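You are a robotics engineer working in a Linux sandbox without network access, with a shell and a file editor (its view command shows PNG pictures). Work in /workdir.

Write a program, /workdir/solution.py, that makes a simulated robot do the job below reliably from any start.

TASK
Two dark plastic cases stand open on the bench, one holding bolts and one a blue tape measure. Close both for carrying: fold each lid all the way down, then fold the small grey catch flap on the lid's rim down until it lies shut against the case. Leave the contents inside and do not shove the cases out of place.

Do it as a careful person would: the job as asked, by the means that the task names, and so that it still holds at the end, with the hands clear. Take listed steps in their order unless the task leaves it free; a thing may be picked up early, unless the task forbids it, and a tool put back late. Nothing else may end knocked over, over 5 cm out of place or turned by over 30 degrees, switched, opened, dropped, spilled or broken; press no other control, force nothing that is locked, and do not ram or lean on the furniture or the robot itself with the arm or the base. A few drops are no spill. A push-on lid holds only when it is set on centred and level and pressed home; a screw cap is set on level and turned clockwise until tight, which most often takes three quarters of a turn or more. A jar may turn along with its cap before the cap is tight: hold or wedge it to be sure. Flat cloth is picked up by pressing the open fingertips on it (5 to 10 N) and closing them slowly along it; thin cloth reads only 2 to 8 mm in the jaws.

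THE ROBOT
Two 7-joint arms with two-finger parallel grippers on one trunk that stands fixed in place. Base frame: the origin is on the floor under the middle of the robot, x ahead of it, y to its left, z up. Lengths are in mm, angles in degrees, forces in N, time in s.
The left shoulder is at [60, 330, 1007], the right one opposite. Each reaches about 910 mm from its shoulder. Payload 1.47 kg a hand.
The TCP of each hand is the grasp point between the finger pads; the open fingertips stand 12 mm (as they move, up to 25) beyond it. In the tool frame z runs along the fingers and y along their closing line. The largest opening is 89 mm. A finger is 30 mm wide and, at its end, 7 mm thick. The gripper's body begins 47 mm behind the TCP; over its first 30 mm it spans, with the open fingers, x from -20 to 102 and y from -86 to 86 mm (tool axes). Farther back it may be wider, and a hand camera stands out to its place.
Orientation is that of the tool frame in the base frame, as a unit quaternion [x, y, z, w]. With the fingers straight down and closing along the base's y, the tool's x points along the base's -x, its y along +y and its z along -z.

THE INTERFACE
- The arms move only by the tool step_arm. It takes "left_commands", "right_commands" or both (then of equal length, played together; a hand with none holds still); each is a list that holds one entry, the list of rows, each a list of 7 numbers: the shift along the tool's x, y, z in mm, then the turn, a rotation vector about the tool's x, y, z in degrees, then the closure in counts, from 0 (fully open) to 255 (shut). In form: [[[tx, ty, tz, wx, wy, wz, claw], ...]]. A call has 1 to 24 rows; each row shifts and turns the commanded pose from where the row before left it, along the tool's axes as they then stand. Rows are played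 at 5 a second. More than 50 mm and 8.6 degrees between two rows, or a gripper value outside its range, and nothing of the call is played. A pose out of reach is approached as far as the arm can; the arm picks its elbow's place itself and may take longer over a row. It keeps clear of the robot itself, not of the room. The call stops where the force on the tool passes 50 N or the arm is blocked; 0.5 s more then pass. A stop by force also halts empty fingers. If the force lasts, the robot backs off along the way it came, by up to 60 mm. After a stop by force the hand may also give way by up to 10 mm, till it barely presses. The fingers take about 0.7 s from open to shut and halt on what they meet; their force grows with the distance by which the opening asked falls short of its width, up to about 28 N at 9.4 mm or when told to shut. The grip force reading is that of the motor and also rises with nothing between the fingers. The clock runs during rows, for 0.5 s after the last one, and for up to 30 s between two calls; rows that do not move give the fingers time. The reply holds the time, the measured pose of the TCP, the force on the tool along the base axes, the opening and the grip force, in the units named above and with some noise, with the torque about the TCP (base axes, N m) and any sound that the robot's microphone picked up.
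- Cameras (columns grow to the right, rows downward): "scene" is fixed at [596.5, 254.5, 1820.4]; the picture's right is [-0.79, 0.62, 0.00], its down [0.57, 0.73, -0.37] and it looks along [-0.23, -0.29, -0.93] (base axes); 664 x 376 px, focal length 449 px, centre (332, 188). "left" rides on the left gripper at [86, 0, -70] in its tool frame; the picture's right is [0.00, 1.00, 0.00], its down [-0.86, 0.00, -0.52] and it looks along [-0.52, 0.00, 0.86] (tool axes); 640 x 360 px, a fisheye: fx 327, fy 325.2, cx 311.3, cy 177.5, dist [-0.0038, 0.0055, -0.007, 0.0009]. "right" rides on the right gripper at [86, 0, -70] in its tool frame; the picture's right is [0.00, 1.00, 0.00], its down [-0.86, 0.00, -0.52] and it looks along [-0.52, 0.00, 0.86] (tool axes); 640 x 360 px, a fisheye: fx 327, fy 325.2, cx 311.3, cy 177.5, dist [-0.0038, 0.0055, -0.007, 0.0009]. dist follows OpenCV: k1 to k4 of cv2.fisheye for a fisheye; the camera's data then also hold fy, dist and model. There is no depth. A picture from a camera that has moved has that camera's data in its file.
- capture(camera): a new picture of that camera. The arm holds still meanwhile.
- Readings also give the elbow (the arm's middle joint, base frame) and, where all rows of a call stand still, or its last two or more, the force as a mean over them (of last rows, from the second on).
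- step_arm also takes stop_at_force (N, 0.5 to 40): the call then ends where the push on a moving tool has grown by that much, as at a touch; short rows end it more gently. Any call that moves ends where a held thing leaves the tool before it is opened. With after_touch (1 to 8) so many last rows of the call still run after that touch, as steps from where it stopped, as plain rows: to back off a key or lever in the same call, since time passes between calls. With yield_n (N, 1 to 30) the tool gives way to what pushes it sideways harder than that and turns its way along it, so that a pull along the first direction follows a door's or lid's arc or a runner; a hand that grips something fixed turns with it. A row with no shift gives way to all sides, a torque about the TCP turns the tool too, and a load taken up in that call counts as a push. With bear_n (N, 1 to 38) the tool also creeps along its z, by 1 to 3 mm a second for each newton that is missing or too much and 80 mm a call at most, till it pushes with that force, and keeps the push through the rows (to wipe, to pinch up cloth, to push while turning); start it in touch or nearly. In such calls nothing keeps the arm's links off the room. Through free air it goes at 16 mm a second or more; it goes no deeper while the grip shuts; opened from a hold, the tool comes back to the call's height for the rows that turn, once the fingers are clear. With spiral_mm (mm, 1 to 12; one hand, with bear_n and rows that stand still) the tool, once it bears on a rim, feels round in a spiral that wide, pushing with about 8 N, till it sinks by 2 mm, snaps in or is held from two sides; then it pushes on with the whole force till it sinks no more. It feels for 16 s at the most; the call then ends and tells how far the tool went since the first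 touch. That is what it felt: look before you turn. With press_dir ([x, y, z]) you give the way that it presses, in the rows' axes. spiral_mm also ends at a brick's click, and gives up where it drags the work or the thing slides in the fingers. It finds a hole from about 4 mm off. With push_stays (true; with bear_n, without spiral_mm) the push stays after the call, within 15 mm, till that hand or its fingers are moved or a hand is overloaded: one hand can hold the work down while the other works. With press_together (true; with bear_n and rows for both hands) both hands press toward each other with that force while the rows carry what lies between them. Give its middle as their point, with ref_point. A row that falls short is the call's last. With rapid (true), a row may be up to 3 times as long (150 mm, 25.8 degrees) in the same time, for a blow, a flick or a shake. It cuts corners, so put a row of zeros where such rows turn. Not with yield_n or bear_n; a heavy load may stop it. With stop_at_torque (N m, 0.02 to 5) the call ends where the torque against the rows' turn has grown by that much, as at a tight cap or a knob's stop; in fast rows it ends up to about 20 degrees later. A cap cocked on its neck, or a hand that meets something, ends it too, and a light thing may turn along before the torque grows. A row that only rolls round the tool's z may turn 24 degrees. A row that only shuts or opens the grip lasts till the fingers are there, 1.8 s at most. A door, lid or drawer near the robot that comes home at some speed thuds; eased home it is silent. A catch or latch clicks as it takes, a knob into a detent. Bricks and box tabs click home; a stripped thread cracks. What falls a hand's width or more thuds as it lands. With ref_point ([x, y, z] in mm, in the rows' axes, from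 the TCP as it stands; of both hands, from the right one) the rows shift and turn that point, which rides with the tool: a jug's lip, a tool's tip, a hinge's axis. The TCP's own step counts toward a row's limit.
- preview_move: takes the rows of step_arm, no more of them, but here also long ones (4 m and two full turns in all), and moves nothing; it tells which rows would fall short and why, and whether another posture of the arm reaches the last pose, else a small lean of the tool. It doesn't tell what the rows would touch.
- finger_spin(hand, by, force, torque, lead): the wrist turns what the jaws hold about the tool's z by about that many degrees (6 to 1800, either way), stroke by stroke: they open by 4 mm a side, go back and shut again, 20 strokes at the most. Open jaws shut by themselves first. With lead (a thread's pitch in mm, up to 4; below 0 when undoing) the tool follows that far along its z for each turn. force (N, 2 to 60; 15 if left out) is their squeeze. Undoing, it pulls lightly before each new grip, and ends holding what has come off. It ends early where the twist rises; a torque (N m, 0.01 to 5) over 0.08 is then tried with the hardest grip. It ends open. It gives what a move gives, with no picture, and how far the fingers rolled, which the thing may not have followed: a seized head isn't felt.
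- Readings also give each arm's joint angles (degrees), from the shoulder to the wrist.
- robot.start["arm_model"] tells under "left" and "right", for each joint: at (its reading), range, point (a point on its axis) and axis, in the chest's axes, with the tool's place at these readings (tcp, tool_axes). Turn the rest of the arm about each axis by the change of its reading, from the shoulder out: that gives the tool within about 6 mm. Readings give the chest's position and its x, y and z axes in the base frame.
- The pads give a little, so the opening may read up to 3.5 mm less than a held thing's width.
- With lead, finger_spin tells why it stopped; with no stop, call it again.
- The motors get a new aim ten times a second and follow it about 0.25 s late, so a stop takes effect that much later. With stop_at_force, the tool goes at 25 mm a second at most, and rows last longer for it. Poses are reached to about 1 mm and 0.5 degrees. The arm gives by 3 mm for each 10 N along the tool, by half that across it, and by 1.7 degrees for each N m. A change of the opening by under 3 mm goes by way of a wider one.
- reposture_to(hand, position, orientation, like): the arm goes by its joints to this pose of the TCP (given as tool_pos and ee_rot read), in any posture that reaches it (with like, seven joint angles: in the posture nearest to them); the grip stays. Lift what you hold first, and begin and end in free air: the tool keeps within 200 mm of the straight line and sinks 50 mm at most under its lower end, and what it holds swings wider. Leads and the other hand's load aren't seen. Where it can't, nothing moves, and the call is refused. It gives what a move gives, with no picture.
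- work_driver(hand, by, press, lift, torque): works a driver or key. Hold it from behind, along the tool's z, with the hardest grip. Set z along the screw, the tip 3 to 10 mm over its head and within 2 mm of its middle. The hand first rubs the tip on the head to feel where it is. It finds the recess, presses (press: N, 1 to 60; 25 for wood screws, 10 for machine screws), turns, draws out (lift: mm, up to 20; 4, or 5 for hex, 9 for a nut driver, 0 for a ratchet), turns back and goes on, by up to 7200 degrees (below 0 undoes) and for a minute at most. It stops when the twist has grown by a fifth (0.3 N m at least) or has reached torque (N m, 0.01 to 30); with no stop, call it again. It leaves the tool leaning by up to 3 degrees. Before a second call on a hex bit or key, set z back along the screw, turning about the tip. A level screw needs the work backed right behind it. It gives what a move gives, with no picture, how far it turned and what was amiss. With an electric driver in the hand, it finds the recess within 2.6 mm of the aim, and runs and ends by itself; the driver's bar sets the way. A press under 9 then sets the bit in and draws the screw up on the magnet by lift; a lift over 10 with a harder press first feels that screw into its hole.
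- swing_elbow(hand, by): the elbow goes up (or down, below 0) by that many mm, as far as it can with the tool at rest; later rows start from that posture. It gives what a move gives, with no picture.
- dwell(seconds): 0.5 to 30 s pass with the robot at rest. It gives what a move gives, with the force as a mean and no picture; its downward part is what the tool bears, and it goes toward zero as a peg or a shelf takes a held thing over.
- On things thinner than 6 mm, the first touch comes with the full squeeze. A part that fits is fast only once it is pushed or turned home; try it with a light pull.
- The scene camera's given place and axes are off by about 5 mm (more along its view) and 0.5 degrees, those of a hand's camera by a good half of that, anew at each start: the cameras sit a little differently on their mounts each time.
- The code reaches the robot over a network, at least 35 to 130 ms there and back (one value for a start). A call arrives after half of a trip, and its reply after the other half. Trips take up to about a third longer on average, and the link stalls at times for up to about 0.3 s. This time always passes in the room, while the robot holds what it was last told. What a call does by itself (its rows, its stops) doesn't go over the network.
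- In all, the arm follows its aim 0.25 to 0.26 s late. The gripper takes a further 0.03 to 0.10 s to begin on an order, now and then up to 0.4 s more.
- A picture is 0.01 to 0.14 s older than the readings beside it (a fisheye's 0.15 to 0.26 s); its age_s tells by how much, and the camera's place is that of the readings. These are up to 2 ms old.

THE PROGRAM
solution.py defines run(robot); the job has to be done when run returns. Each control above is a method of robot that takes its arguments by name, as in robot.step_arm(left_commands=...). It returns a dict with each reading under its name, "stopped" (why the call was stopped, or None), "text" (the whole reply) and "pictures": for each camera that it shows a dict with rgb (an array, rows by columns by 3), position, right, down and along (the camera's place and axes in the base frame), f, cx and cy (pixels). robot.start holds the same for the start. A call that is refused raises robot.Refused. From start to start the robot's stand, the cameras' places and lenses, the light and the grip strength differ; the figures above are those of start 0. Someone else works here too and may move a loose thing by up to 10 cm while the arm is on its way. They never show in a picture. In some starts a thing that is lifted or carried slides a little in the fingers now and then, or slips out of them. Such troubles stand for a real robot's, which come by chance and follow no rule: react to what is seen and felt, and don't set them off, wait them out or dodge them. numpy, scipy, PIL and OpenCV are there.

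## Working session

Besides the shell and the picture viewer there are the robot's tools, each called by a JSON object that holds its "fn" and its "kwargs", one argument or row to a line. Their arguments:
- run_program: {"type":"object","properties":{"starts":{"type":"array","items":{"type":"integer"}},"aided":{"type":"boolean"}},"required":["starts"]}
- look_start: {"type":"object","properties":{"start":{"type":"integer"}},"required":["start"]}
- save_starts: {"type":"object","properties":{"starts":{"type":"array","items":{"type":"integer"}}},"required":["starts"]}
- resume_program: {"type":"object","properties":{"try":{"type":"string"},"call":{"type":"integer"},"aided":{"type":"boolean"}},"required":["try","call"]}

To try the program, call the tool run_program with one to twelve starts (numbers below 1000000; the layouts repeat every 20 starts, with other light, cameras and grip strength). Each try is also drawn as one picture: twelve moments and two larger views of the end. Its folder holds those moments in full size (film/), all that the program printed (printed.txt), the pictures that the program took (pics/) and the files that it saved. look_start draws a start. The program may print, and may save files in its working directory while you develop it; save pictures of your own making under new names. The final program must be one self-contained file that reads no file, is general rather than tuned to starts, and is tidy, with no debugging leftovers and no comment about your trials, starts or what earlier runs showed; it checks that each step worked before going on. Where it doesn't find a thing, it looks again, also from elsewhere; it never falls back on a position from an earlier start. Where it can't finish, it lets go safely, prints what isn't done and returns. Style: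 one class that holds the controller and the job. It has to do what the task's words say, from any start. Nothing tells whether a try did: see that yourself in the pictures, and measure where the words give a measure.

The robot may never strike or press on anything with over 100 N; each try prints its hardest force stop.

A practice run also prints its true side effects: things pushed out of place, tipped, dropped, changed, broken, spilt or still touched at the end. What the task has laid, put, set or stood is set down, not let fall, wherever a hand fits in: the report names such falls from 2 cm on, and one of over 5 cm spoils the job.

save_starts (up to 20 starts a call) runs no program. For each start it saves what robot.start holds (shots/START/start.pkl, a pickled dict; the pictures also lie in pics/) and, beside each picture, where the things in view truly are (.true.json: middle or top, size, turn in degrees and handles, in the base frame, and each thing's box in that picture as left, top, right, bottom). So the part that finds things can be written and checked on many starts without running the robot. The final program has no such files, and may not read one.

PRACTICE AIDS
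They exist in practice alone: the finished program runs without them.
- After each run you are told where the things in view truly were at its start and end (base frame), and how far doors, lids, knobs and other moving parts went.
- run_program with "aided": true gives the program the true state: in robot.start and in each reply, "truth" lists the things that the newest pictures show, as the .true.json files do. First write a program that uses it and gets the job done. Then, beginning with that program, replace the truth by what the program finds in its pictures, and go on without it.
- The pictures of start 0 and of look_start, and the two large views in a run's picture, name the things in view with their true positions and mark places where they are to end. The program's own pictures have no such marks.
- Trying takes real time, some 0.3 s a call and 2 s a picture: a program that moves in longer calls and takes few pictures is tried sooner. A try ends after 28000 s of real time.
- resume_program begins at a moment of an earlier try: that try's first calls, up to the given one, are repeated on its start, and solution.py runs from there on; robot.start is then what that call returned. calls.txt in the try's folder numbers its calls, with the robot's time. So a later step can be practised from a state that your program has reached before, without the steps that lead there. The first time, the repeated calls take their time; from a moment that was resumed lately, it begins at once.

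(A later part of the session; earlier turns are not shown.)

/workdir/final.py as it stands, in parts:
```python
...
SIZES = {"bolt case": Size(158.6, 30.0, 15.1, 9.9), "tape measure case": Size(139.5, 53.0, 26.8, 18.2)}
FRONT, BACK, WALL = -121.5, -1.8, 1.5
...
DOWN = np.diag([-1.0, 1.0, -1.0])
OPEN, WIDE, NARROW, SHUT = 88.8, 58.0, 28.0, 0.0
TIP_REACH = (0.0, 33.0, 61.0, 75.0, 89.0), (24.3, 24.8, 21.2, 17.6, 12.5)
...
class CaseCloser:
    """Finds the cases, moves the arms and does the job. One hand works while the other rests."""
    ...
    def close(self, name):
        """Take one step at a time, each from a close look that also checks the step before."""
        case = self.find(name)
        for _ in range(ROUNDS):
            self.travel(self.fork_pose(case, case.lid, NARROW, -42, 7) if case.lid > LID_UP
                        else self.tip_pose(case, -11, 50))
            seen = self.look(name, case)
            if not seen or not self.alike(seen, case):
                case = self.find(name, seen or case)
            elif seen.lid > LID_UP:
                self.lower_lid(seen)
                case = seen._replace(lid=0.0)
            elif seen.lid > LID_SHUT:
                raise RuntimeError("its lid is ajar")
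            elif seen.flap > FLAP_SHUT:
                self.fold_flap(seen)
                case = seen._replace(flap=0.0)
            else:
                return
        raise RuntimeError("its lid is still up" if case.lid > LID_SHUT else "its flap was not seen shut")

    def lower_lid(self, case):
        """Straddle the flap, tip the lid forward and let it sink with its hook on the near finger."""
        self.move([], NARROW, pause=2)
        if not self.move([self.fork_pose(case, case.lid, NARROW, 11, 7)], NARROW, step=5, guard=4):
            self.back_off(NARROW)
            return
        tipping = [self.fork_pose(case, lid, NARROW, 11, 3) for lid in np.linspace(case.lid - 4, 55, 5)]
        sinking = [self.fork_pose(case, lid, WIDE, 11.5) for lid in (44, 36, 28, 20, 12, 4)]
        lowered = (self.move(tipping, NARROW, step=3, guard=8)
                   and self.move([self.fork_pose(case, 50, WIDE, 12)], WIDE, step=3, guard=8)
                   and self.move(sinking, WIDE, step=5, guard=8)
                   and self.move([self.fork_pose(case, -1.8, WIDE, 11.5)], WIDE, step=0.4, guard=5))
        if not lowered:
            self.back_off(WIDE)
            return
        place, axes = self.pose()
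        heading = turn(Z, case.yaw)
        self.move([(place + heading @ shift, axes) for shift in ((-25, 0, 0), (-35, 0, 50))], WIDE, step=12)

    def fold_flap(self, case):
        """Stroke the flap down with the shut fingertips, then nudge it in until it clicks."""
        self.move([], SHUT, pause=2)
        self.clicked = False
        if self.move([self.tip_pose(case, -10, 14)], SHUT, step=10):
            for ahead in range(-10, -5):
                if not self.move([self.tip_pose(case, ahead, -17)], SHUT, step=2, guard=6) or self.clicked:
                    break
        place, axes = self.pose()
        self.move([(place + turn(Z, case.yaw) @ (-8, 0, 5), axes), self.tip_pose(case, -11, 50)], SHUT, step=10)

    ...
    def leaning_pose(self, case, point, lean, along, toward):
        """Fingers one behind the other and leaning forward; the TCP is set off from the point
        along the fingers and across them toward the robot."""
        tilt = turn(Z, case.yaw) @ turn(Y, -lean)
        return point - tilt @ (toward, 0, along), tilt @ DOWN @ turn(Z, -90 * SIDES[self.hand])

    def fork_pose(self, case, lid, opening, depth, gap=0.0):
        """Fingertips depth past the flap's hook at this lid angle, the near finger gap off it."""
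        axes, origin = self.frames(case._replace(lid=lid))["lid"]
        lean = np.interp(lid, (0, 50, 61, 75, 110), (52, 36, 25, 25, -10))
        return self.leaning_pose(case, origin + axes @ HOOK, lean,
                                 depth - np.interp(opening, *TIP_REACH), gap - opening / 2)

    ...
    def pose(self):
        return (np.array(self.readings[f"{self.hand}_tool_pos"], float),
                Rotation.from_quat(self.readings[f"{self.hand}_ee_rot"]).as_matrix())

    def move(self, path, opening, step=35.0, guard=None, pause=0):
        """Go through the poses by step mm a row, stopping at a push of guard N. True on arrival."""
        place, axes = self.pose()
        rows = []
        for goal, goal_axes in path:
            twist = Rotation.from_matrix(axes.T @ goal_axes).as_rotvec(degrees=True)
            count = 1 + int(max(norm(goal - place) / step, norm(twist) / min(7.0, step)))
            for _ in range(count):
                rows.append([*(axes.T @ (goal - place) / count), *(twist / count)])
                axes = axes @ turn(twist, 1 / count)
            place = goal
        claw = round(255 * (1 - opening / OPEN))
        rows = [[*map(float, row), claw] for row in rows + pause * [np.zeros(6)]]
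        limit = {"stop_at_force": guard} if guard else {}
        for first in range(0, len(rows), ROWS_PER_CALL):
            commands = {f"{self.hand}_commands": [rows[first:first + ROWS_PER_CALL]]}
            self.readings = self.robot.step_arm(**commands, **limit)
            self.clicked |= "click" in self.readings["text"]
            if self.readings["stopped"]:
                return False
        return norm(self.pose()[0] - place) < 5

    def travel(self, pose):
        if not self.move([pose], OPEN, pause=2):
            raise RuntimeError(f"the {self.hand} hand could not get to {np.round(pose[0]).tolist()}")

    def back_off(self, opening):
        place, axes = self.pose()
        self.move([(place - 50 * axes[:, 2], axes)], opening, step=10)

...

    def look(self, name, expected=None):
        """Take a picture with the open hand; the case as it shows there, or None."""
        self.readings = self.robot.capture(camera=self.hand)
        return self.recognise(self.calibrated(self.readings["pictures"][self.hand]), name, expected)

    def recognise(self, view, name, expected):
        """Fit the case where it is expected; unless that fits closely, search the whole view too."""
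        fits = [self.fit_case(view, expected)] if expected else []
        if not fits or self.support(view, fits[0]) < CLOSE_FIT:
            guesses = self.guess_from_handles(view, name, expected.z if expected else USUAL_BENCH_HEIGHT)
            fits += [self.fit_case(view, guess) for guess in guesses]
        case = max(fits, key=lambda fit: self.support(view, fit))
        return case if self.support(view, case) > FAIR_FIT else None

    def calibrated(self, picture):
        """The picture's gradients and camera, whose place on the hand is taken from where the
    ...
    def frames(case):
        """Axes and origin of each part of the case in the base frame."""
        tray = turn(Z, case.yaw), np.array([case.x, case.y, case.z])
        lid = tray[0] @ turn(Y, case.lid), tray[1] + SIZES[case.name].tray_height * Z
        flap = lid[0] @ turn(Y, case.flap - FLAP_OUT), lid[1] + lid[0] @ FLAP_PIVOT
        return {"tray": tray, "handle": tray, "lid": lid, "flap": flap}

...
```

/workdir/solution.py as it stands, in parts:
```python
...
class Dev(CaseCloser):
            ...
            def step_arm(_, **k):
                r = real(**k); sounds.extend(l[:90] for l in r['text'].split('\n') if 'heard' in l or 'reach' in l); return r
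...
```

{"fn": "run_program", "kwargs": {
  "starts": [13,14],
  "aided": true
}}

```text
start 13: the program crashed; ended at 6 s after 5 calls; force stops 0; side effects: none; picture: runs/008_start13/film.png
truly, at the start (base frame, mm): cable case lid middle [586.0, 150.0, 992.0], turned to 73.9 degrees (shut 0.0, open 110.0); cable case catch middle [564.0, 150.0, 1061.0], turned to 90.0 degrees (shut 0.0, open 90.0); sensor case lid middle [615.0, -100.0, 1018.0], turned to 74.0 degrees (shut 0.0, open 110.0); sensor case catch middle [584.0, -100.0, 1084.0], turned to 90.0 degrees (shut 0.0, open 90.0); ten-millimetre bolt middle [500.0, 150.0, 913.0], turned -90.0 degrees; ten-millimetre bolt middle [530.0, 150.0, 913.0], turned -90.0 degrees; cable case middle [518.0, 150.0, 917.0], turned -90.0 degrees; ten-millimetre bolt middle [560.0, 150.0, 913.0], turned -90.0 degrees; tape measure middle [550.0, -100.0, 937.0], turned -90.0 degrees; charger case middle [768.0, 245.0, 1184.0], turned -90.0 degrees
truly, at the end (base frame, mm): cable case lid middle [586.0, 150.0, 992.0], turned to 73.9 degrees (shut 0.0, open 110.0); cable case catch middle [564.0, 150.0, 1061.0], turned to 90.0 degrees (shut 0.0, open 90.0); sensor case lid middle [615.0, -100.0, 1018.0], turned to 74.0 degrees (shut 0.0, open 110.0); sensor case catch middle [584.0, -100.0, 1084.0], turned to 90.0 degrees (shut 0.0, open 90.0); copper wire reel middle [500.0, -318.0, 932.0], turned -90.0 degrees; socket set case catch middle [714.0, -309.0, 1262.0], turned to -0.0 degrees (shut 0.0, open 90.0); charger case catch middle [715.0, 245.0, 1197.0], turned to -0.0 degrees (shut 0.0, open 90.0); ten-millimetre bolt middle [500.0, 150.0, 913.0], turned -90.0 degrees; ten-millimetre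 bolt middle [530.0, 150.0, 913.0], turned -90.0 degrees; cable case middle [518.0, 150.0, 917.0], turned -90.0 degrees; tape measure middle [550.0, -100.0, 937.0], turned -90.0 degrees; ten-millimetre bolt middle [560.0, 150.0, 913.0], turned -90.0 degrees; sensor case middle [538.0, -100.0, 928.0], turned -90.0 degrees; socket set case middle [768.0, -309.0, 1249.0], turned -90.0 degrees
truly, parts that move: cable case lid turns from 0 (shut) to 110 (open) degrees: 73.9 at the start, 73.9 to 73.9 on the way, 73.9 at the end; cable case catch turns from 0 (shut) to 90 (open) degrees: 90 at the start, 90 to 90 on the way, 90 at the end; sensor case lid turns from 0 (shut) to 110 (open) degrees: 74 at the start, 74 to 74 on the way, 74 at the end; sensor case catch turns from 0 (shut) to 90 (open) degrees: 90 at the start, 90 to 90 on the way, 90 at the end; socket set case catch turns from 0 (shut) to 90 (open) degrees: -0 at the start, -0 to -0 on the way, -0 at the end; charger case catch turns from 0 (shut) to 90 (open) degrees: -0 at the start, -0 to -0 on the way, -0 at the end
Traceback (most recent call last):
  File "solution.py", line 536, in run
    try: d.run()
         ~~~~~^^
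  File "solution.py", line 74, in run
    self.close(name)
    ~~~~~~~~~~^^^^^^
  File "solution.py", line 82, in close
    case = self.find(name)
  File "solution.py", line 139, in find
    glimpse = self.look(name)
  File "solution.py", line 231, in look
    return self.recognise(self.calibrated(self.readings["pictures"][self.hand]), name, expected)
                          ~~~~~~~~~~~~~~~^^^^^^^^^^^^^^^^^^^^^^^^^^^^^^^^^^^^^^
  File "solution.py", line 245, in calibrated
    place, axes = self.pose()
                  ~~~~~~~~~^^
  File "solution.py", line 182, in pose
    return (np.array(self.readings[f"{self.hand}_tool_pos"], float),
                     ~~~~~~~~~~~~~^^^^^^^^^^^^^^^^^^^^^^^^^
KeyError: 'left_tool_pos'

start 14: the program crashed; ended at 6 s after 5 calls; force stops 0; side effects: none; picture: runs/008_start14/film.png
truly, at the start (base frame, mm): cable case lid middle [586.0, 100.0, 992.0], turned to 73.9 degrees (shut 0.0, open 110.0); cable case catch middle [564.0, 100.0, 1061.0], turned to 90.0 degrees (shut 0.0, open 90.0); sensor case lid middle [615.0, -150.0, 1018.0], turned to 74.0 degrees (shut 0.0, open 110.0); sensor case catch middle [584.0, -150.0, 1084.0], turned to 90.0 degrees (shut 0.0, open 90.0); tape measure middle [550.0, -150.0, 937.0], turned -90.0 degrees; ten-millimetre bolt middle [500.0, 100.0, 913.0], turned -90.0 degrees; bit case catch middle [714.0, -191.0, 1258.0], turned to -0.0 degrees (shut 0.0, open 90.0); sensor case middle [538.0, -150.0, 928.0], turned -90.0 degrees; ten-millimetre bolt middle [530.0, 100.0, 913.0], turned -90.0 degrees; cable case middle [518.0, 100.0, 917.0], turned -90.0 degrees; copper wire reel middle [500.0, -368.0, 932.0], turned -90.0 degrees; ten-millimetre bolt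 middle [560.0, 100.0, 913.0], turned -90.0 degrees; socket set case catch middle [714.0, -359.0, 1262.0], turned to -0.0 degrees (shut 0.0, open 90.0); charger case lid middle [780.0, 195.0, 1212.0], turned to -0.0 degrees (shut 0.0, open 110.0); charger case middle [768.0, 195.0, 1184.0], turned -90.0 degrees; bit case middle [768.0, -191.0, 1247.0], turned -90.0 degrees
truly, at the end (base frame, mm): cable case lid middle [586.0, 100.0, 992.0], turned to 73.9 degrees (shut 0.0, open 110.0); cable case catch middle [564.0, 100.0, 1061.0], turned to 90.0 degrees (shut 0.0, open 90.0); sensor case lid middle [615.0, -150.0, 1018.0], turned to 74.0 degrees (shut 0.0, open 110.0); sensor case catch middle [584.0, -150.0, 1084.0], turned to 90.0 degrees (shut 0.0, open 90.0); copper wire reel middle [500.0, -368.0, 932.0], turned -90.0 degrees; socket set case catch middle [714.0, -359.0, 1262.0], turned to -0.0 degrees (shut 0.0, open 90.0); bit case catch middle [714.0, -191.0, 1258.0], turned to -0.0 degrees (shut 0.0, open 90.0); charger case catch middle [715.0, 195.0, 1197.0], turned to -0.0 degrees (shut 0.0, open 90.0); tape measure middle [550.0, -150.0, 937.0], turned -90.0 degrees; ten-millimetre bolt middle [500.0, 100.0, 913.0], turned -90.0 degrees; sensor case middle [538.0, -150.0, 928.0], turned -90.0 degrees; ten-millimetre bolt middle [530.0, 100.0, 913.0], turned -90.0 degrees; cable case middle [518.0, 100.0, 917.0], turned -90.0 degrees; ten-millimetre bolt middle [560.0, 100.0, 913.0], turned -90.0 degrees
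truly, parts that move: cable case lid turns from 0 (shut) to 110 (open) degrees: 73.9 at the start, 73.9 to 73.9 on the way, 73.9 at the end; cable case catch turns from 0 (shut) to 90 (open) degrees: 90 at the start, 90 to 90 on the way, 90 at the end; sensor case lid turns from 0 (shut) to 110 (open) degrees: 74 at the start, 74 to 74 on the way, 74 at the end; sensor case catch turns from 0 (shut) to 90 (open) degrees: 90 at the start, 90 to 90 on the way, 90 at the end; bit case catch turns from 0 (shut) to 90 (open) degrees: -0 at the start, -0 to -0 on the way, -0 at the end; socket set case catch turns from 0 (shut) to 90 (open) degrees: -0 at the start, -0 to -0 on the way, -0 at the end; charger case lid turns from 0 (shut) to 110 (open) degrees: -0 at the start, -0 to -0 on the way, -0 at the end; bit case lid turns from 0 (shut) to 110 (open) degrees: -0 at the start, -0 to -0 on the way, -0 at the end
Traceback (most recent call last):
  File "solution.py", line 536, in run
    try: d.run()
         ~~~~~^^
  File "solution.py", line 74, in run
    self.close(name)
    ~~~~~~~~~~^^^^^^
  File "solution.py", line 82, in close
    case = self.find(name)
  File "solution.py", line 139, in find
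    glimpse = self.look(name)
  File "solution.py", line 231, in look
    return self.recognise(self.calibrated(self.readings["pictures"][self.hand]), name, expected)
                          ~~~~~~~~~~~~~~~^^^^^^^^^^^^^^^^^^^^^^^^^^^^^^^^^^^^^^
  File "solution.py", line 245, in calibrated
    place, axes = self.pose()
                  ~~~~~~~~~^^
  File "solution.py", line 182, in pose
    return (np.array(self.readings[f"{self.hand}_tool_pos"], float),
                     ~~~~~~~~~~~~~^^^^^^^^^^^^^^^^^^^^^^^^^
KeyError: 'left_tool_pos'
```

```bash
cd /workdir && python - <<'EOF'
s=open('final.py').read()
s=s.replace('''        self.readings = self.robot.capture(camera=self.hand)
        return self.recognise(self.calibrated(self.readings["pictures"][self.hand]), name, expected)''','''        picture = self.robot.capture(camera=self.hand)["pictures"][self.hand]
        return self.recognise(self.calibrated(picture), name, expected)''')
open('final.py','w').write(s)
s=open('tools/dev.py').read()
s=s.replace("    def recognise(self","""    def look(self, name, expected=None):
        r = self.robot.capture(camera=self.hand); self.readings = {**self.readings, **r}
        return self.recognise(self.calibrated(r['pictures'][self.hand]), name, expected)
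    def recognise(self""")
open('tools/dev.py','w').write(s)
EOF
cat final.py tools/dev.py > solution.py
```

```text
(no output)
```

{"fn": "run_program", "kwargs": {
  "starts": [13],
  "aided": true
}}

```text
start 13: the program ran to its end; ended at 121 s after 52 calls; force stops 0; side effects: none; picture: runs/009_start13/film.png
truly, at the start (base frame, mm): cable case lid middle [586.0, 150.0, 992.0], turned to 73.9 degrees (shut 0.0, open 110.0); cable case catch middle [564.0, 150.0, 1061.0], turned to 90.0 degrees (shut 0.0, open 90.0); sensor case lid middle [615.0, -100.0, 1018.0], turned to 74.0 degrees (shut 0.0, open 110.0); sensor case catch middle [584.0, -100.0, 1084.0], turned to 90.0 degrees (shut 0.0, open 90.0); ten-millimetre bolt middle [500.0, 150.0, 913.0], turned -90.0 degrees; ten-millimetre bolt middle [530.0, 150.0, 913.0], turned -90.0 degrees; cable case middle [518.0, 150.0, 917.0], turned -90.0 degrees; ten-millimetre bolt middle [560.0, 150.0, 913.0], turned -90.0 degrees; tape measure middle [550.0, -100.0, 937.0], turned -90.0 degrees; charger case middle [768.0, 245.0, 1184.0], turned -90.0 degrees
truly, at the end (base frame, mm): cable case lid middle [531.0, 150.0, 941.0], turned to -0.0 degrees (shut 0.0, open 110.0); cable case catch middle [465.0, 150.0, 928.0], turned to -0.0 degrees (shut 0.0, open 90.0); sensor case lid middle [552.0, -100.0, 973.0], turned to -0.0 degrees (shut 0.0, open 110.0); sensor case catch middle [486.0, -100.0, 951.0], turned to -0.0 degrees (shut 0.0, open 90.0); copper wire reel middle [500.0, -318.0, 932.0], turned -90.0 degrees; socket set case catch middle [714.0, -309.0, 1262.0], turned to -0.0 degrees (shut 0.0, open 90.0); charger case catch middle [715.0, 245.0, 1197.0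], turned to -0.0 degrees (shut 0.0, open 90.0); cable case middle [519.0, 150.0, 917.0], turned -90.0 degrees; tape measure middle [551.0, -100.0, 937.0], turned -90.0 degrees; sensor case middle [539.0, -100.0, 928.0], turned -90.0 degrees; socket set case middle [768.0, -309.0, 1249.0], turned -90.0 degrees
truly, parts that move: cable case lid turns from 0 (shut) to 110 (open) degrees: 73.9 at the start, -0 to 73.9 on the way, -0 at the end; cable case catch turns from 0 (shut) to 90 (open) degrees: 90 at the start, -0 to 90 on the way, -0 at the end; sensor case lid turns from 0 (shut) to 110 (open) degrees: 74 at the start, -0 to 74 on the way, -0 at the end; sensor case catch turns from 0 (shut) to 90 (open) degrees: 90 at the start, -0 to 90 on the way, -0 at the end; socket set case catch turns from 0 (shut) to 90 (open) degrees: -0 at the start, -0 to -0 on the way, -0 at the end; charger case catch turns from 0 (shut) to 90 (open) degrees: -0 at the start, -0 to -0 on the way, -0 at the end; charger case lid turns from 0 (shut) to 110 (open) degrees: -0 at the start, -0 to -0 on the way, -0 at the end; socket set case lid turns from 0 (shut) to 110 (open) degrees: -0 at the start, -0 to -0 on the way, -0 at the end
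The bolt case is closed and its catch is shut.
The tape measure case is closed and its catch is shut.
```

```bash
cd /workdir && cat runs/009_start13/log.txt
```

```text
  t=1.6 l ok=1 p=[329, 281, 1251] off=[-1.1, 0.9, 0.7] F=[0.3, 0.5, 0.5] w=88.8  
  t=3.8 r ok=1 p=[332, -282, 1251] off=[1.6, -2.0, 0.6] F=[0.0, -0.7, -0.3] w=88.9  
  t=5.0 r ok=1 p=[330, -280, 1249] off=[-0.3, 0.5, -1.2] F=[0.8, -0.4, 0.5] w=88.9  
  t=6.2 l ok=1 p=[331, 280, 1251] off=[1.2, 0.0, 1.1] F=[-0.1, 0.2, -0.2] w=88.8  
LOOK left bolt [592.8, 148.0, 900.5, -0.3, 73.9, 90.0] 0.83 true [592.0, 150.0, 930.0] yaw -0.0 lid 73.9 flap 90.0 mount [ 86.3   0.6 -67.1] 0.59
  t=10.4 l ok=1 p=[412, 149, 1190] off=[-0.8, 0.1, -0.0] F=[0.6, -0.7, 0.2] w=88.8  
LOOK left bolt [592.6, 149.2, 900.8, -0.1, 73.7, 90.0] 0.85 true [592.0, 150.0, 930.0] yaw -0.0 lid 73.9 flap 90.0 mount [ 86.3   0.6 -67.1] 0.74
  t=15.2 l ok=1 p=[535, 147, 1131] off=[-0.1, -2.2, -1.6] F=[-0.2, 0.0, 0.2] w=88.8  
LOOK left bolt [592.4, 149.8, 899.9, -0.2, 73.8, 90.0] 0.71 true [592.0, 150.0, 930.0] yaw -0.0 lid 73.9 flap 90.0 mount [ 86.3   0.7 -67.1] 0.77
  t=17.8 l ok=1 p=[535, 147, 1131] off= F=[0.6, -0.7, -0.1] w=27.5  
  t=20.6 l ok=1 p=[558, 151, 1083] off=[1.2, 0.7, -0.6] F=[0.4, 0.0, 0.8] w=27.5  
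  t=25.0 l ok=1 p=[516, 150, 1066] off=[-0.1, 0.3, -0.4] F=[0.3, -0.7, 0.0] w=27.5  
  t=26.0 l ok=1 p=[522, 150, 1068] off=[0.4, 0.4, 0.9] F=[0.2, -0.9, -0.9] w=57.7  
  t=32.4 l ok=1 p=[461, 150, 973] off=[0.1, -0.0, -0.3] F=[0.0, 0.0, -0.3] w=58.0  
  t=40.8 l ok=1 p=[460, 151, 960] off=[0.6, 0.2, 1.3] F=[1.0, -1.2, -0.4] w=57.6  ['heard: thud']
  t=43.0 l ok=1 p=[425, 151, 1010] off=[0.2, -0.0, -0.5] F=[0.3, 0.1, -0.6] w=57.6  
  t=45.4 l ok=1 p=[446, 150, 1011] off=[-0.4, -0.3, 0.6] F=[0.2, -0.4, 0.1] w=88.9  
LOOK left bolt [593.0, 150.5, 899.1, 0.0, 0.1, 90.0] 0.78 true [593.0, 150.0, 930.0] yaw -0.0 lid -0.0 flap 90.0 mount [ 86.3   0.7 -67.1] 0.77
  t=48.0 l ok=1 p=[446, 150, 1011] off= F=[-0.6, -0.3, 0.6] w=0.0  
  t=49.4 l ok=1 p=[448, 152, 975] off=[0.6, 1.3, 1.3] F=[0.3, 0.3, -1.0] w=0.0  
  t=53.4 l ok=1 p=[447, 149, 941] off=[-0.4, -1.4, -1.2] F=[0.5, -0.6, 0.6] w=0.0  ['heard: click']
  t=55.6 l ok=1 p=[445, 149, 1009] off=[-1.7, -1.5, -0.3] F=[-0.3, -0.6, -0.2] w=0.0  
  t=56.8 l ok=1 p=[447, 152, 1009] off=[0.6, 1.0, -0.5] F=[0.0, 0.0, -0.3] w=88.9  
LOOK left bolt [592.9, 150.4, 898.9, -0.1, 0.2, 0.0] 0.69 true [593.0, 150.0, 930.0] yaw -0.0 lid -0.0 flap -0.0 mount [ 86.3   0.7 -67.1] 0.77
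  t=62.7 l ok=1 p=[330, 280, 1250] off=[0.1, -0.5, -0.3] F=[0.2, 0.2, -0.3] w=88.9  
  t=63.9 l ok=1 p=[330, 280, 1250] off=[0.0, 0.4, -0.3] F=[-0.2, -0.7, 0.8] w=88.9  
LOOK left tape [613.7, -103.6, 898.9, -0.1, 75.5, 0.0] 0.86 true [612.0, -100.0, 953.0] yaw -0.0 lid 74.0 flap 90.0 mount [ 86.3   0.7 -67.1] 0.77
  t=67.3 l ok=1 p=[330, 280, 1251] off=[0.2, -0.2, 0.8] F=[-0.5, 0.7, 0.3] w=88.9  
  t=69.7 r ok=1 p=[433, -102, 1191] off=[-0.8, 1.2, 2.2] F=[0.6, 0.0, 0.0] w=88.9  
LOOK right tape [611.4, -100.6, 899.6, -0.1, 74.0, 88.0] 0.84 true [612.0, -100.0, 953.0] yaw -0.0 lid 74.0 flap 90.0 mount [ 88.6  -1.  -70.3] 0.8
  t=74.4 r ok=1 p=[554, -99, 1152] off=[-0.4, 1.8, -2.8] F=[-0.2, -0.2, 1.2] w=88.9  
LOOK right tape [612.8, -99.7, 899.7, 0.1, 74.1, 88.0] 0.85 true [612.0, -100.0, 953.0] yaw -0.0 lid 74.0 flap 90.0 mount [ 88.6  -1.  -70.3] 0.8
  t=76.8 r ok=1 p=[554, -99, 1152] off= F=[0.2, 0.2, 1.0] w=27.7  
  t=79.6 r ok=1 p=[580, -100, 1107] off=[1.4, -0.4, 0.0] F=[-0.9, 0.8, 0.1] w=27.7  
  t=84.0 r ok=1 p=[536, -102, 1090] off=[-0.7, -1.8, 0.4] F=[-0.1, -0.4, -0.3] w=27.7  
  t=85.2 r ok=1 p=[543, -98, 1090] off=[1.0, 1.3, -0.1] F=[0.1, 0.0, 0.3] w=58.0  
  t=91.7 r ok=1 p=[481, -101, 997] off=[0.0, -1.1, 0.8] F=[-0.4, -0.3, -0.4] w=58.0  
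  t=100.5 r ok=1 p=[480, -100, 983] off=[-0.1, -0.7, 0.9] F=[0.4, -0.4, -0.6] w=57.5  
  t=102.7 r ok=1 p=[444, -100, 1031] off=[-0.5, 0.2, -1.3] F=[-0.4, 0.2, 0.3] w=57.5  
  t=105.1 r ok=1 p=[467, -101, 1034] off=[0.2, -1.2, 1.7] F=[0.9, 0.0, -0.2] w=88.9  
LOOK right tape [612.4, -99.4, 899.9, 0.1, 0.1, 90.0] 0.8 true [612.0, -100.0, 953.0] yaw -0.0 lid -0.0 flap 90.0 mount [ 88.6  -1.  -70.3] 0.8
  t=107.7 r ok=1 p=[466, -101, 1035] off= F=[0.7, 0.5, 0.4] w=0.0  
  t=109.1 r ok=1 p=[468, -100, 997] off=[1.3, -0.6, -0.6] F=[-0.5, -0.7, -0.6] w=0.0  
  t=112.9 r ok=1 p=[468, -99, 966] off=[0.9, 0.8, -0.4] F=[-0.2, 0.4, 0.2] w=0.0  ['heard: click']
  t=115.1 r ok=1 p=[465, -100, 1034] off=[-0.7, -0.2, 0.3] F=[0.9, 0.8, -0.1] w=0.0  
  t=116.3 r ok=1 p=[465, -99, 1033] off=[-0.8, 0.5, -0.6] F=[0.8, -0.4, -0.1] w=88.7  
LOOK right tape [613.4, -99.1, 900.0, -0.2, 0.1, 0.0] 0.76 true [613.0, -100.0, 953.0] yaw -0.0 lid -0.0 flap -0.0 mount [ 88.6  -1.  -70.3] 0.8
  t=120.9 r ok=1 p=[331, -282, 1247] off=[1.3, -2.2, -3.2] F=[0.3, -0.3, 0.0] w=88.7  
```

```bash
cd /workdir && cat > tools/x1.py <<'EOF'

def run(robot):
    d = CaseCloser(robot); rng = np.random.default_rng(1)
    d.travel((np.array([400., 150, 1200]), DOWN))
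    p0, R0 = d.pose()
    for mode in ('open', 'measured'):
        cmd = d.pose()[0].copy(); E = []
        for i in range(24):
            tgt = p0 + rng.normal(size=3) * (12 if i < 16 else 1)
            base = cmd if mode == 'open' else d.pose()[0]
            sh = d.pose()[1].T @ (tgt - base) / 6
            d.readings = robot.step_arm(left_commands=[[[*map(float, sh), 0, 0, 0, 0]] * 6])
            cmd = tgt; E.append(d.pose()[0] - tgt)
        E = np.array(E); print(mode, 'sd', E[:16].std(0).round(2), E[16:].std(0).round(2), 'lag1', np.corrcoef(E[1:].ravel(), E[:-1].ravel())[0, 1].round(2), 'x', E[:, 0].round(1).tolist())
EOF
cat final.py tools/x1.py > solution.py
```

```text
(no output)
```

{"fn": "run_program", "kwargs": {
  "starts": [13],
  "aided": true
}}

```text
start 13: the program ran to its end; ended at 88 s after 49 calls; force stops 0; side effects: none; picture: runs/010_start13/film.png
truly, at the start (base frame, mm): cable case lid middle [586.0, 150.0, 992.0], turned to 73.9 degrees (shut 0.0, open 110.0); cable case catch middle [564.0, 150.0, 1061.0], turned to 90.0 degrees (shut 0.0, open 90.0); sensor case lid middle [615.0, -100.0, 1018.0], turned to 74.0 degrees (shut 0.0, open 110.0); sensor case catch middle [584.0, -100.0, 1084.0], turned to 90.0 degrees (shut 0.0, open 90.0); ten-millimetre bolt middle [500.0, 150.0, 913.0], turned -90.0 degrees; ten-millimetre bolt middle [530.0, 150.0, 913.0], turned -90.0 degrees; cable case middle [518.0, 150.0, 917.0], turned -90.0 degrees; ten-millimetre bolt middle [560.0, 150.0, 913.0], turned -90.0 degrees; tape measure middle [550.0, -100.0, 937.0], turned -90.0 degrees; charger case middle [768.0, 245.0, 1184.0], turned -90.0 degrees
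truly, at the end (base frame, mm): cable case lid middle [586.0, 150.0, 992.0], turned to 73.9 degrees (shut 0.0, open 110.0); cable case catch middle [564.0, 150.0, 1061.0], turned to 90.0 degrees (shut 0.0, open 90.0); sensor case lid middle [615.0, -100.0, 1018.0], turned to 74.0 degrees (shut 0.0, open 110.0); sensor case catch middle [584.0, -100.0, 1084.0], turned to 90.0 degrees (shut 0.0, open 90.0); ten-millimetre bolt middle [500.0, 150.0, 913.0], turned -90.0 degrees; ten-millimetre bolt middle [530.0, 150.0, 913.0], turned -90.0 degrees; cable case middle [518.0, 150.0, 917.0], turned -90.0 degrees; ten-millimetre bolt middle [560.0, 150.0, 913.0], turned -90.0 degrees; charger case middle [768.0, 245.0, 1184.0], turned -90.0 degrees; tape measure middle [550.0, -100.0, 937.0], turned -90.0 degrees; sensor case middle [538.0, -100.0, 928.0], turned -90.0 degrees
truly, parts that move: cable case lid turns from 0 (shut) to 110 (open) degrees: 73.9 at the start, 73.9 to 73.9 on the way, 73.9 at the end; cable case catch turns from 0 (shut) to 90 (open) degrees: 90 at the start, 90 to 90 on the way, 90 at the end; sensor case lid turns from 0 (shut) to 110 (open) degrees: 74 at the start, 74 to 74 on the way, 74 at the end; sensor case catch turns from 0 (shut) to 90 (open) degrees: 90 at the start, 90 to 90 on the way, 90 at the end
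open sd [0.87 0.46 0.42] [0.34 0.77 0.53] lag1 0.72 x [2.3, 1.7, 2.4, 2.5, 1.1, 2.0, 0.8, 1.2, 0.0, -0.7, 1.4, 1.3, 0.2, 1.5, 1.0, 0.7, 0.6, 0.1, 0.7, 1.1, 0.9, 0.9, 0.4, 0.2]
measured sd [0.82 1.12 1.  ] [0.52 0.56 0.56] lag1 -0.43 x [0.5, -1.2, 1.3, 0.5, -0.0, -0.2, -0.5, -1.0, 0.9, -0.1, -1.2, 0.5, 1.3, -1.1, 0.8, -0.2, 0.3, 0.1, 0.3, 0.6, -0.8, -0.5, 0.8, -0.5]
```

```bash
cd /workdir && python - <<'EOF'
s=open('final.py').read()
s=s.replace("lean = np.interp(lid, (0, 50, 61, 75, 110), (52, 36, 25, 25, -10))","lean = np.interp(lid, (0, 50, 75, 110), (52, 36, 36, 1))")
s=s.replace("self.fork_pose(case, case.lid, NARROW, -42, 7)","self.fork_pose(case, case.lid, NARROW, -48, 8)")
s=s.replace("self.fork_pose(case, case.lid, NARROW, 11, 7)","self.fork_pose(case, case.lid, NARROW, 13, 8)")
s=s.replace("self.fork_pose(case, lid, NARROW, 11, 3)","self.fork_pose(case, lid, NARROW, 13, 3)")
s=s.replace("for lid in (44, 36, 28, 20, 12, 4)]","for lid in (44, 36, 28, 20, 12, 6, 2)]")
s=s.replace("WIDE, step=0.4, guard=5","WIDE, step=0.45, guard=5")
s=s.replace("norm(self.pose()[0] - place) < 5","norm(self.pose()[0] - place) < 10")
s=s.replace('''                raise RuntimeError("its lid is ajar")
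''','''                self.press_lid(seen)
                case = seen._replace(lid=0.0)
''')
s=s.replace('''    def fold_flap(self, case):''','''    def press_lid(self, case):
        """Press a lid that stands ajar lightly down, near its front edge."""
        spot = (FRONT + 15, 0, SIZES[case.name].lid_height)
        above, onto = (self.leaning_pose(case, origin + axes @ spot + height * Z, 8, -np.interp(SHUT, *TIP_REACH), 0)
                       for (axes, origin), height in ((self.frames(case)["lid"], 25),
                                                      (self.frames(case._replace(lid=0))["lid"], -3)))
        self.move([], SHUT, pause=2)
        if self.move([above], SHUT, step=10):
            self.move([onto], SHUT, step=2, guard=5)
        self.back_off(SHUT)

    def fold_flap(self, case):''')
open('final.py','w').write(s)
EOF
cat final.py tools/dev.py > solution.py
```

```text
(no output)
```

{"fn": "run_program", "kwargs": {
  "starts": [14,15,16],
  "aided": true
}}

```text
start 14: the program ran to its end; ended at 112 s after 50 calls; force stops 0; side effects: none; picture: runs/011_start14/film.png
truly, at the start (base frame, mm): cable case lid middle [586.0, 100.0, 992.0], turned to 73.9 degrees (shut 0.0, open 110.0); cable case catch middle [564.0, 100.0, 1061.0], turned to 90.0 degrees (shut 0.0, open 90.0); sensor case lid middle [615.0, -150.0, 1018.0], turned to 74.0 degrees (shut 0.0, open 110.0); sensor case catch middle [584.0, -150.0, 1084.0], turned to 90.0 degrees (shut 0.0, open 90.0); tape measure middle [550.0, -150.0, 937.0], turned -90.0 degrees; ten-millimetre bolt middle [500.0, 100.0, 913.0], turned -90.0 degrees; bit case catch middle [714.0, -191.0, 1258.0], turned to -0.0 degrees (shut 0.0, open 90.0); sensor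 case middle [538.0, -150.0, 928.0], turned -90.0 degrees; ten-millimetre bolt middle [530.0, 100.0, 913.0], turned -90.0 degrees; cable case middle [518.0, 100.0, 917.0], turned -90.0 degrees; copper wire reel middle [500.0, -368.0, 932.0], turned -90.0 degrees; ten-millimetre bolt middle [560.0, 100.0, 913.0], turned -90.0 degrees; socket set case catch middle [714.0, -359.0, 1262.0], turned to -0.0 degrees (shut 0.0, open 90.0); charger case lid middle [780.0, 195.0, 1212.0], turned to -0.0 degrees (shut 0.0, open 110.0); charger case middle [768.0, 195.0, 1184.0], turned -90.0 degrees; bit case middle [768.0, -191.0, 1247.0], turned -90.0 degrees
truly, at the end (base frame, mm): cable case lid middle [532.0, 100.0, 941.0], turned to -0.0 degrees (shut 0.0, open 110.0); cable case catch middle [466.0, 100.0, 928.0], turned to -0.0 degrees (shut 0.0, open 90.0); sensor case lid middle [553.0, -150.0, 973.0], turned to -0.0 degrees (shut 0.0, open 110.0); sensor case catch middle [487.0, -150.0, 951.0], turned to -0.0 degrees (shut 0.0, open 90.0); copper wire reel middle [500.0, -368.0, 932.0], turned -90.0 degrees; socket set case catch middle [714.0, -359.0, 1262.0], turned to -0.0 degrees (shut 0.0, open 90.0); bit case catch middle [714.0, -191.0, 1258.0], turned to -0.0 degrees (shut 0.0, open 90.0); charger case catch middle [715.0, 195.0, 1197.0], turned to -0.0 degrees (shut 0.0, open 90.0); tape measure middle [552.0, -150.0, 937.0], turned -90.0 degrees; sensor case middle [540.0, -150.0, 928.0], turned -90.0 degrees; cable case middle [520.0, 100.0, 917.0], turned -90.0 degrees
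truly, parts that move: cable case lid turns from 0 (shut) to 110 (open) degrees: 73.9 at the start, -0 to 73.9 on the way, -0 at the end; cable case catch turns from 0 (shut) to 90 (open) degrees: 90 at the start, -0 to 90 on the way, -0 at the end; sensor case lid turns from 0 (shut) to 110 (open) degrees: 74 at the start, -0 to 74 on the way, -0 at the end; sensor case catch turns from 0 (shut) to 90 (open) degrees: 90 at the start, -0 to 90 on the way, -0 at the end; bit case catch turns from 0 (shut) to 90 (open) degrees: -0 at the start, -0 to -0 on the way, -0 at the end; socket set case catch turns from 0 (shut) to 90 (open) degrees: -0 at the start, -0 to -0 on the way, -0 at the end; charger case lid turns from 0 (shut) to 110 (open) degrees: -0 at the start, -0 to -0 on the way, -0 at the end; bit case lid turns from 0 (shut) to 110 (open) degrees: -0 at the start, -0 to -0 on the way, -0 at the end
The bolt case is closed and its catch is shut.
The tape measure case is closed and its catch is shut.

start 15: the program ran to its end; ended at 112 s after 50 calls; force stops 0; side effects: none; picture: runs/011_start15/film.png
truly, at the start (base frame, mm): cable case lid middle [586.0, 150.0, 992.0], turned to 73.9 degrees (shut 0.0, open 110.0); cable case catch middle [564.0, 150.0, 1061.0], turned to 90.0 degrees (shut 0.0, open 90.0); sensor case lid middle [615.0, -100.0, 1018.0], turned to 74.0 degrees (shut 0.0, open 110.0); sensor case catch middle [584.0, -100.0, 1084.0], turned to 90.0 degrees (shut 0.0, open 90.0); ten-millimetre bolt middle [500.0, 150.0, 913.0], turned -90.0 degrees; tape measure middle [550.0, -100.0, 937.0], turned -90.0 degrees; ten-millimetre bolt middle [530.0, 150.0, 913.0], turned -90.0 degrees; cable case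 middle [518.0, 150.0, 917.0], turned -90.0 degrees; sensor case middle [538.0, -100.0, 928.0], turned -90.0 degrees
truly, at the end (base frame, mm): cable case lid middle [533.0, 150.0, 941.0], turned to -0.0 degrees (shut 0.0, open 110.0); cable case catch middle [467.0, 150.0, 928.0], turned to -0.0 degrees (shut 0.0, open 90.0); sensor case lid middle [551.0, -100.0, 973.0], turned to -0.0 degrees (shut 0.0, open 110.0); sensor case catch middle [485.0, -100.0, 951.0], turned to 0.1 degrees (shut 0.0, open 90.0); copper wire reel middle [500.0, -318.0, 932.0], turned -90.0 degrees; socket set case catch middle [714.0, -309.0, 1262.0], turned to -0.0 degrees (shut 0.0, open 90.0); charger case catch middle [715.0, 245.0, 1197.0], turned to -0.0 degrees (shut 0.0, open 90.0); cable case middle [521.0, 150.0, 917.0], turned -90.0 degrees; tape measure middle [550.0, -100.0, 937.0], turned -90.0 degrees; sensor case middle [539.0, -100.0, 928.0], turned -90.0 degrees; socket set case middle [768.0, -309.0, 1249.0], turned -90.0 degrees
truly, parts that move: cable case lid turns from 0 (shut) to 110 (open) degrees: 73.9 at the start, -0 to 73.9 on the way, -0 at the end; cable case catch turns from 0 (shut) to 90 (open) degrees: 90 at the start, -0 to 90 on the way, -0 at the end; sensor case lid turns from 0 (shut) to 110 (open) degrees: 74 at the start, -0 to 74 on the way, -0 at the end; sensor case catch turns from 0 (shut) to 90 (open) degrees: 90 at the start, 0.1 to 90 on the way, 0.1 at the end; socket set case catch turns from 0 (shut) to 90 (open) degrees: -0 at the start, -0 to -0 on the way, -0 at the end; charger case catch turns from 0 (shut) to 90 (open) degrees: -0 at the start, -0 to -0 on the way, -0 at the end; charger case lid turns from 0 (shut)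 to 110 (open) degrees: -0 at the start, -0 to -0 on the way, -0 at the end; socket set case lid turns from 0 (shut) to 110 (open) degrees: -0 at the start, -0 to -0 on the way, -0 at the end
The bolt case is closed and its catch is shut.
The tape measure case is closed and its catch is shut.

start 16: the program ran to its end; ended at 114 s after 50 calls; force stops 0; side effects: none; picture: runs/011_start16/film.png
truly, at the start (base frame, mm): cable case lid middle [586.0, 100.0, 992.0], turned to 73.9 degrees (shut 0.0, open 110.0); cable case catch middle [564.0, 100.0, 1061.0], turned to 90.0 degrees (shut 0.0, open 90.0); sensor case lid middle [615.0, -150.0, 1018.0], turned to 74.0 degrees (shut 0.0, open 110.0); sensor case catch middle [584.0, -150.0, 1084.0], turned to 90.0 degrees (shut 0.0, open 90.0); charger case catch middle [715.0, 195.0, 1197.0], turned to -0.0 degrees (shut 0.0, open 90.0); ten-millimetre bolt middle [500.0, 100.0, 913.0], turned -90.0 degrees
truly, at the end (base frame, mm): cable case lid middle [531.0, 100.0, 941.0], turned to -0.0 degrees (shut 0.0, open 110.0); cable case catch middle [465.0, 100.0, 928.0], turned to -0.0 degrees (shut 0.0, open 90.0); sensor case lid middle [551.0, -150.0, 973.0], turned to -0.0 degrees (shut 0.0, open 110.0); sensor case catch middle [486.0, -150.0, 951.0], turned to -0.0 degrees (shut 0.0, open 90.0); copper wire reel middle [500.0, -368.0, 932.0], turned -90.0 degrees; socket set case catch middle [714.0, -359.0, 1262.0], turned to -0.0 degrees (shut 0.0, open 90.0); bit case catch middle [714.0, -191.0, 1258.0], turned to -0.0 degrees (shut 0.0, open 90.0); charger case catch middle [715.0, 195.0, 1197.0], turned to -0.0 degrees (shut 0.0, open 90.0); tape measure middle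 [551.0, -150.0, 937.0], turned -90.0 degrees; sensor case middle [539.0, -150.0, 928.0], turned -90.0 degrees; cable case middle [519.0, 100.0, 917.0], turned -90.0 degrees
truly, parts that move: cable case lid turns from 0 (shut) to 110 (open) degrees: 73.9 at the start, -0 to 73.9 on the way, -0 at the end; cable case catch turns from 0 (shut) to 90 (open) degrees: 90 at the start, -0 to 90 on the way, -0 at the end; sensor case lid turns from 0 (shut) to 110 (open) degrees: 74 at the start, -0 to 74 on the way, -0 at the end; sensor case catch turns from 0 (shut) to 90 (open) degrees: 90 at the start, -0 to 90 on the way, -0 at the end; charger case catch turns from 0 (shut) to 90 (open) degrees: -0 at the start, -0 to -0 on the way, -0 at the end; socket set case catch turns from 0 (shut) to 90 (open) degrees: -0 at the start, -0 to -0 on the way, -0 at the end; bit case catch turns from 0 (shut) to 90 (open) degrees: -0 at the start, -0 to -0 on the way, -0 at the end; charger case lid turns from 0 (shut) to 110 (open) degrees: -0 at the start, -0 to -0 on the way, -0 at the end
The bolt case is closed and its catch is shut.
The tape measure case is closed and its catch is shut.
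```

```bash
cd /workdir && for s in 14 15 16; do echo == $s; grep -E "LOOK|heard|ok=0|reach" runs/011_start$s/log.txt | cut -c1-175; done
```

```text
== 14
LOOK left bolt [592.1, 100.2, 898.6, -0.1, 74.1, 0.0] 0.85 true [592.0, 100.0, 930.0] yaw -0.0 lid 73.9 flap 90.0 mount [ 86.6  -0.2 -68.6] 0.62
LOOK left bolt [591.9, 100.6, 900.5, -0.1, 73.9, 90.0] 0.82 true [592.0, 100.0, 930.0] yaw -0.0 lid 73.9 flap 90.0 mount [ 86.6  -0.3 -68.8] 0.71
LOOK left bolt [591.5, 98.8, 899.7, -0.3, 74.1, 90.0] 0.7 true [592.0, 100.0, 930.0] yaw -0.0 lid 73.9 flap 90.0 mount [ 86.6  -0.3 -68.8] 0.71
LOOK left bolt [593.3, 101.5, 898.5, 0.0, 0.2, 90.0] 0.79 true [593.0, 100.0, 930.0] yaw -0.0 lid -0.0 flap 90.0 mount [ 86.7  -0.2 -68.9] 0.75
  t=48.9 l ok=1 p=[448, 104, 942] off=[0.2, 2.1, -0.2] F=[0.5, -0.5, 0.4] w=0.1  ['heard: click']
LOOK left bolt [593.4, 100.2, 898.6, -0.1, 0.5, 0.0] 0.66 true [594.0, 100.0, 930.0] yaw -0.0 lid -0.0 flap -0.0 mount [ 86.7  -0.2 -68.9] 0.75
LOOK left tape [612.7, -150.4, 897.5, 0.1, 74.1, 90.0] 0.86 true [612.0, -150.0, 953.0] yaw -0.0 lid 74.0 flap 90.0 mount [ 86.5  -0.1 -68.8] 0.79
LOOK right tape [612.2, -151.3, 899.9, -0.4, 74.2, 90.0] 0.84 true [612.0, -150.0, 953.0] yaw -0.0 lid 74.0 flap 90.0 mount [ 82.    0.5 -64.3] 0.76
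LOOK right tape [613.0, -149.8, 900.0, -0.2, 73.8, 90.0] 0.86 true [612.0, -150.0, 953.0] yaw -0.0 lid 74.0 flap 90.0 mount [ 82.    0.5 -64.3] 0.76
  t=91.7 r ok=1 p=[482, -148, 981] off=[1.6, 1.2, -1.1] F=[-0.2, 0.3, 0.3] w=58.8  ['heard: thud']
LOOK right tape [612.6, -150.3, 900.3, -0.2, 0.1, 90.0] 0.81 true [612.0, -150.0, 953.0] yaw -0.0 lid -0.0 flap 90.0 mount [ 82.2   0.5 -64.7] 0.77
  t=104.3 r ok=1 p=[469, -150, 964] off=[1.5, 0.0, -2.8] F=[0.3, 0.1, -0.6] w=0.1  ['heard: click']
LOOK right tape [614.3, -150.0, 900.4, -0.3, 0.1, 0.0] 0.76 true [614.0, -150.0, 953.0] yaw -0.0 lid -0.0 flap -0.0 mount [ 82.2   0.5 -64.7] 0.77
== 15
LOOK left bolt [591.5, 148.9, 899.9, -0.1, 73.8, 90.0] 0.81 true [592.0, 150.0, 930.0] yaw -0.0 lid 73.9 flap 90.0 mount [ 90.6   0.4 -70. ] 0.6
LOOK left bolt [591.5, 149.3, 901.0, 0.0, 73.7, 86.0] 0.85 true [592.0, 150.0, 930.0] yaw -0.0 lid 73.9 flap 90.0 mount [ 90.6   0.4 -70. ] 0.74
LOOK left bolt [592.5, 150.1, 900.8, 0.5, 74.1, 88.0] 0.69 true [592.0, 150.0, 930.0] yaw -0.0 lid 73.9 flap 90.0 mount [ 90.7   0.4 -69.9] 0.76
  t=38.5 l ok=1 p=[462, 150, 959] off=[2.0, 0.5, -0.9] F=[0.3, -0.3, 0.3] w=57.7  ['heard: thud']
LOOK left bolt [594.6, 150.2, 899.7, 0.0, 0.1, 90.0] 0.77 true [594.0, 150.0, 930.0] yaw -0.0 lid -0.0 flap 90.0 mount [ 90.7   0.4 -69.9] 0.76
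  t=50.7 l ok=1 p=[449, 151, 944] off=[-0.5, 0.6, 0.5] F=[0.1, 0.0, -0.3] w=0.3  ['heard: click']
LOOK left bolt [595.0, 152.1, 899.4, 0.1, -0.1, 0.0] 0.7 true [594.0, 150.0, 930.0] yaw -0.0 lid -0.0 flap -0.0 mount [ 90.7   0.4 -69.9] 0.76
LOOK left tape [612.3, -101.9, 898.4, 0.1, 74.5, 0.0] 0.88 true [612.0, -100.0, 953.0] yaw -0.0 lid 74.0 flap 90.0 mount [ 90.7   0.4 -69.9] 0.76
LOOK right tape [611.7, -101.0, 900.0, -0.1, 73.9, 86.0] 0.82 true [612.0, -100.0, 953.0] yaw -0.0 lid 74.0 flap 90.0 mount [ 88.5   3.4 -69.7] 0.8
LOOK right tape [611.9, -99.0, 899.3, 0.1, 74.2, 90.0] 0.85 true [612.0, -100.0, 953.0] yaw -0.0 lid 74.0 flap 90.0 mount [ 88.5   3.4 -69.7] 0.8
LOOK right tape [612.4, -99.2, 899.6, -0.1, 0.3, 90.0] 0.81 true [612.0, -100.0, 953.0] yaw -0.0 lid -0.0 flap 90.0 mount [ 88.5   3.4 -69.7] 0.8
  t=103.9 r ok=1 p=[466, -99, 966] off=[-0.6, -0.3, -0.9] F=[-0.2, -0.1, 0.2] w=0.0  ['heard: click']
LOOK right tape [612.4, -99.4, 899.6, -0.2, 0.4, 2.0] 0.76 true [613.0, -100.0, 953.0] yaw -0.0 lid -0.0 flap 0.1 mount [ 88.5   3.4 -69.7] 0.8
== 16
LOOK left bolt [590.3, 100.0, 897.9, 0.1, 74.3, 0.0] 0.86 true [592.0, 100.0, 930.0] yaw -0.0 lid 73.9 flap 90.0 mount [ 88.4  -1.3 -72.2] 0.6
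LOOK left bolt [590.0, 100.2, 899.9, -0.0, 74.0, 90.0] 0.86 true [592.0, 100.0, 930.0] yaw -0.0 lid 73.9 flap 90.0 mount [ 88.3  -1.2 -72.5] 0.74
LOOK left bolt [592.0, 98.8, 900.1, -0.3, 74.1, 90.0] 0.71 true [592.0, 100.0, 930.0] yaw -0.0 lid 73.9 flap 90.0 mount [ 88.3  -1.2 -72.5] 0.74
LOOK left bolt [593.0, 100.6, 899.1, 0.3, 0.1, 90.0] 0.8 true [593.0, 100.0, 930.0] yaw -0.0 lid -0.0 flap 90.0 mount [ 88.7  -1.1 -72.3] 0.75
  t=51.0 l ok=1 p=[448, 101, 943] off=[-0.1, 0.8, 0.7] F=[-1.3, 0.4, 0.2] w=0.0  ['heard: click']
LOOK left bolt [593.2, 100.4, 898.8, 0.2, 0.2, 2.0] 0.72 true [593.0, 100.0, 930.0] yaw -0.0 lid -0.0 flap -0.0 mount [ 88.7  -1.1 -72.3] 0.75
LOOK left tape [610.8, -151.3, 897.3, 0.2, 74.4, 88.0] 0.86 true [612.0, -150.0, 953.0] yaw -0.0 lid 74.0 flap 90.0 mount [ 88.9  -1.4 -73.2] 0.8
LOOK right tape [612.6, -150.8, 899.9, -0.2, 74.2, 90.0] 0.84 true [612.0, -150.0, 953.0] yaw -0.0 lid 74.0 flap 90.0 mount [ 85.   -1.3 -68.9] 0.8
LOOK right tape [612.2, -149.6, 899.9, -0.1, 73.9, 90.0] 0.87 true [612.0, -150.0, 953.0] yaw -0.0 lid 74.0 flap 90.0 mount [ 85.   -1.3 -68.9] 0.8
LOOK right tape [612.3, -149.9, 899.8, -0.1, 0.1, 90.0] 0.79 true [612.0, -150.0, 953.0] yaw -0.0 lid -0.0 flap 90.0 mount [ 85.   -1.3 -68.9] 0.8
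  t=105.6 r ok=1 p=[468, -150, 966] off=[1.1, -0.4, -0.1] F=[1.3, 0.3, 0.7] w=0.1  ['heard: click']
LOOK right tape [613.0, -150.0, 899.8, -0.2, 0.2, 0.0] 0.74 true [613.0, -150.0, 953.0] yaw -0.0 lid -0.0 flap -0.0 mount [ 85.   -1.3 -68.9] 0.8
```

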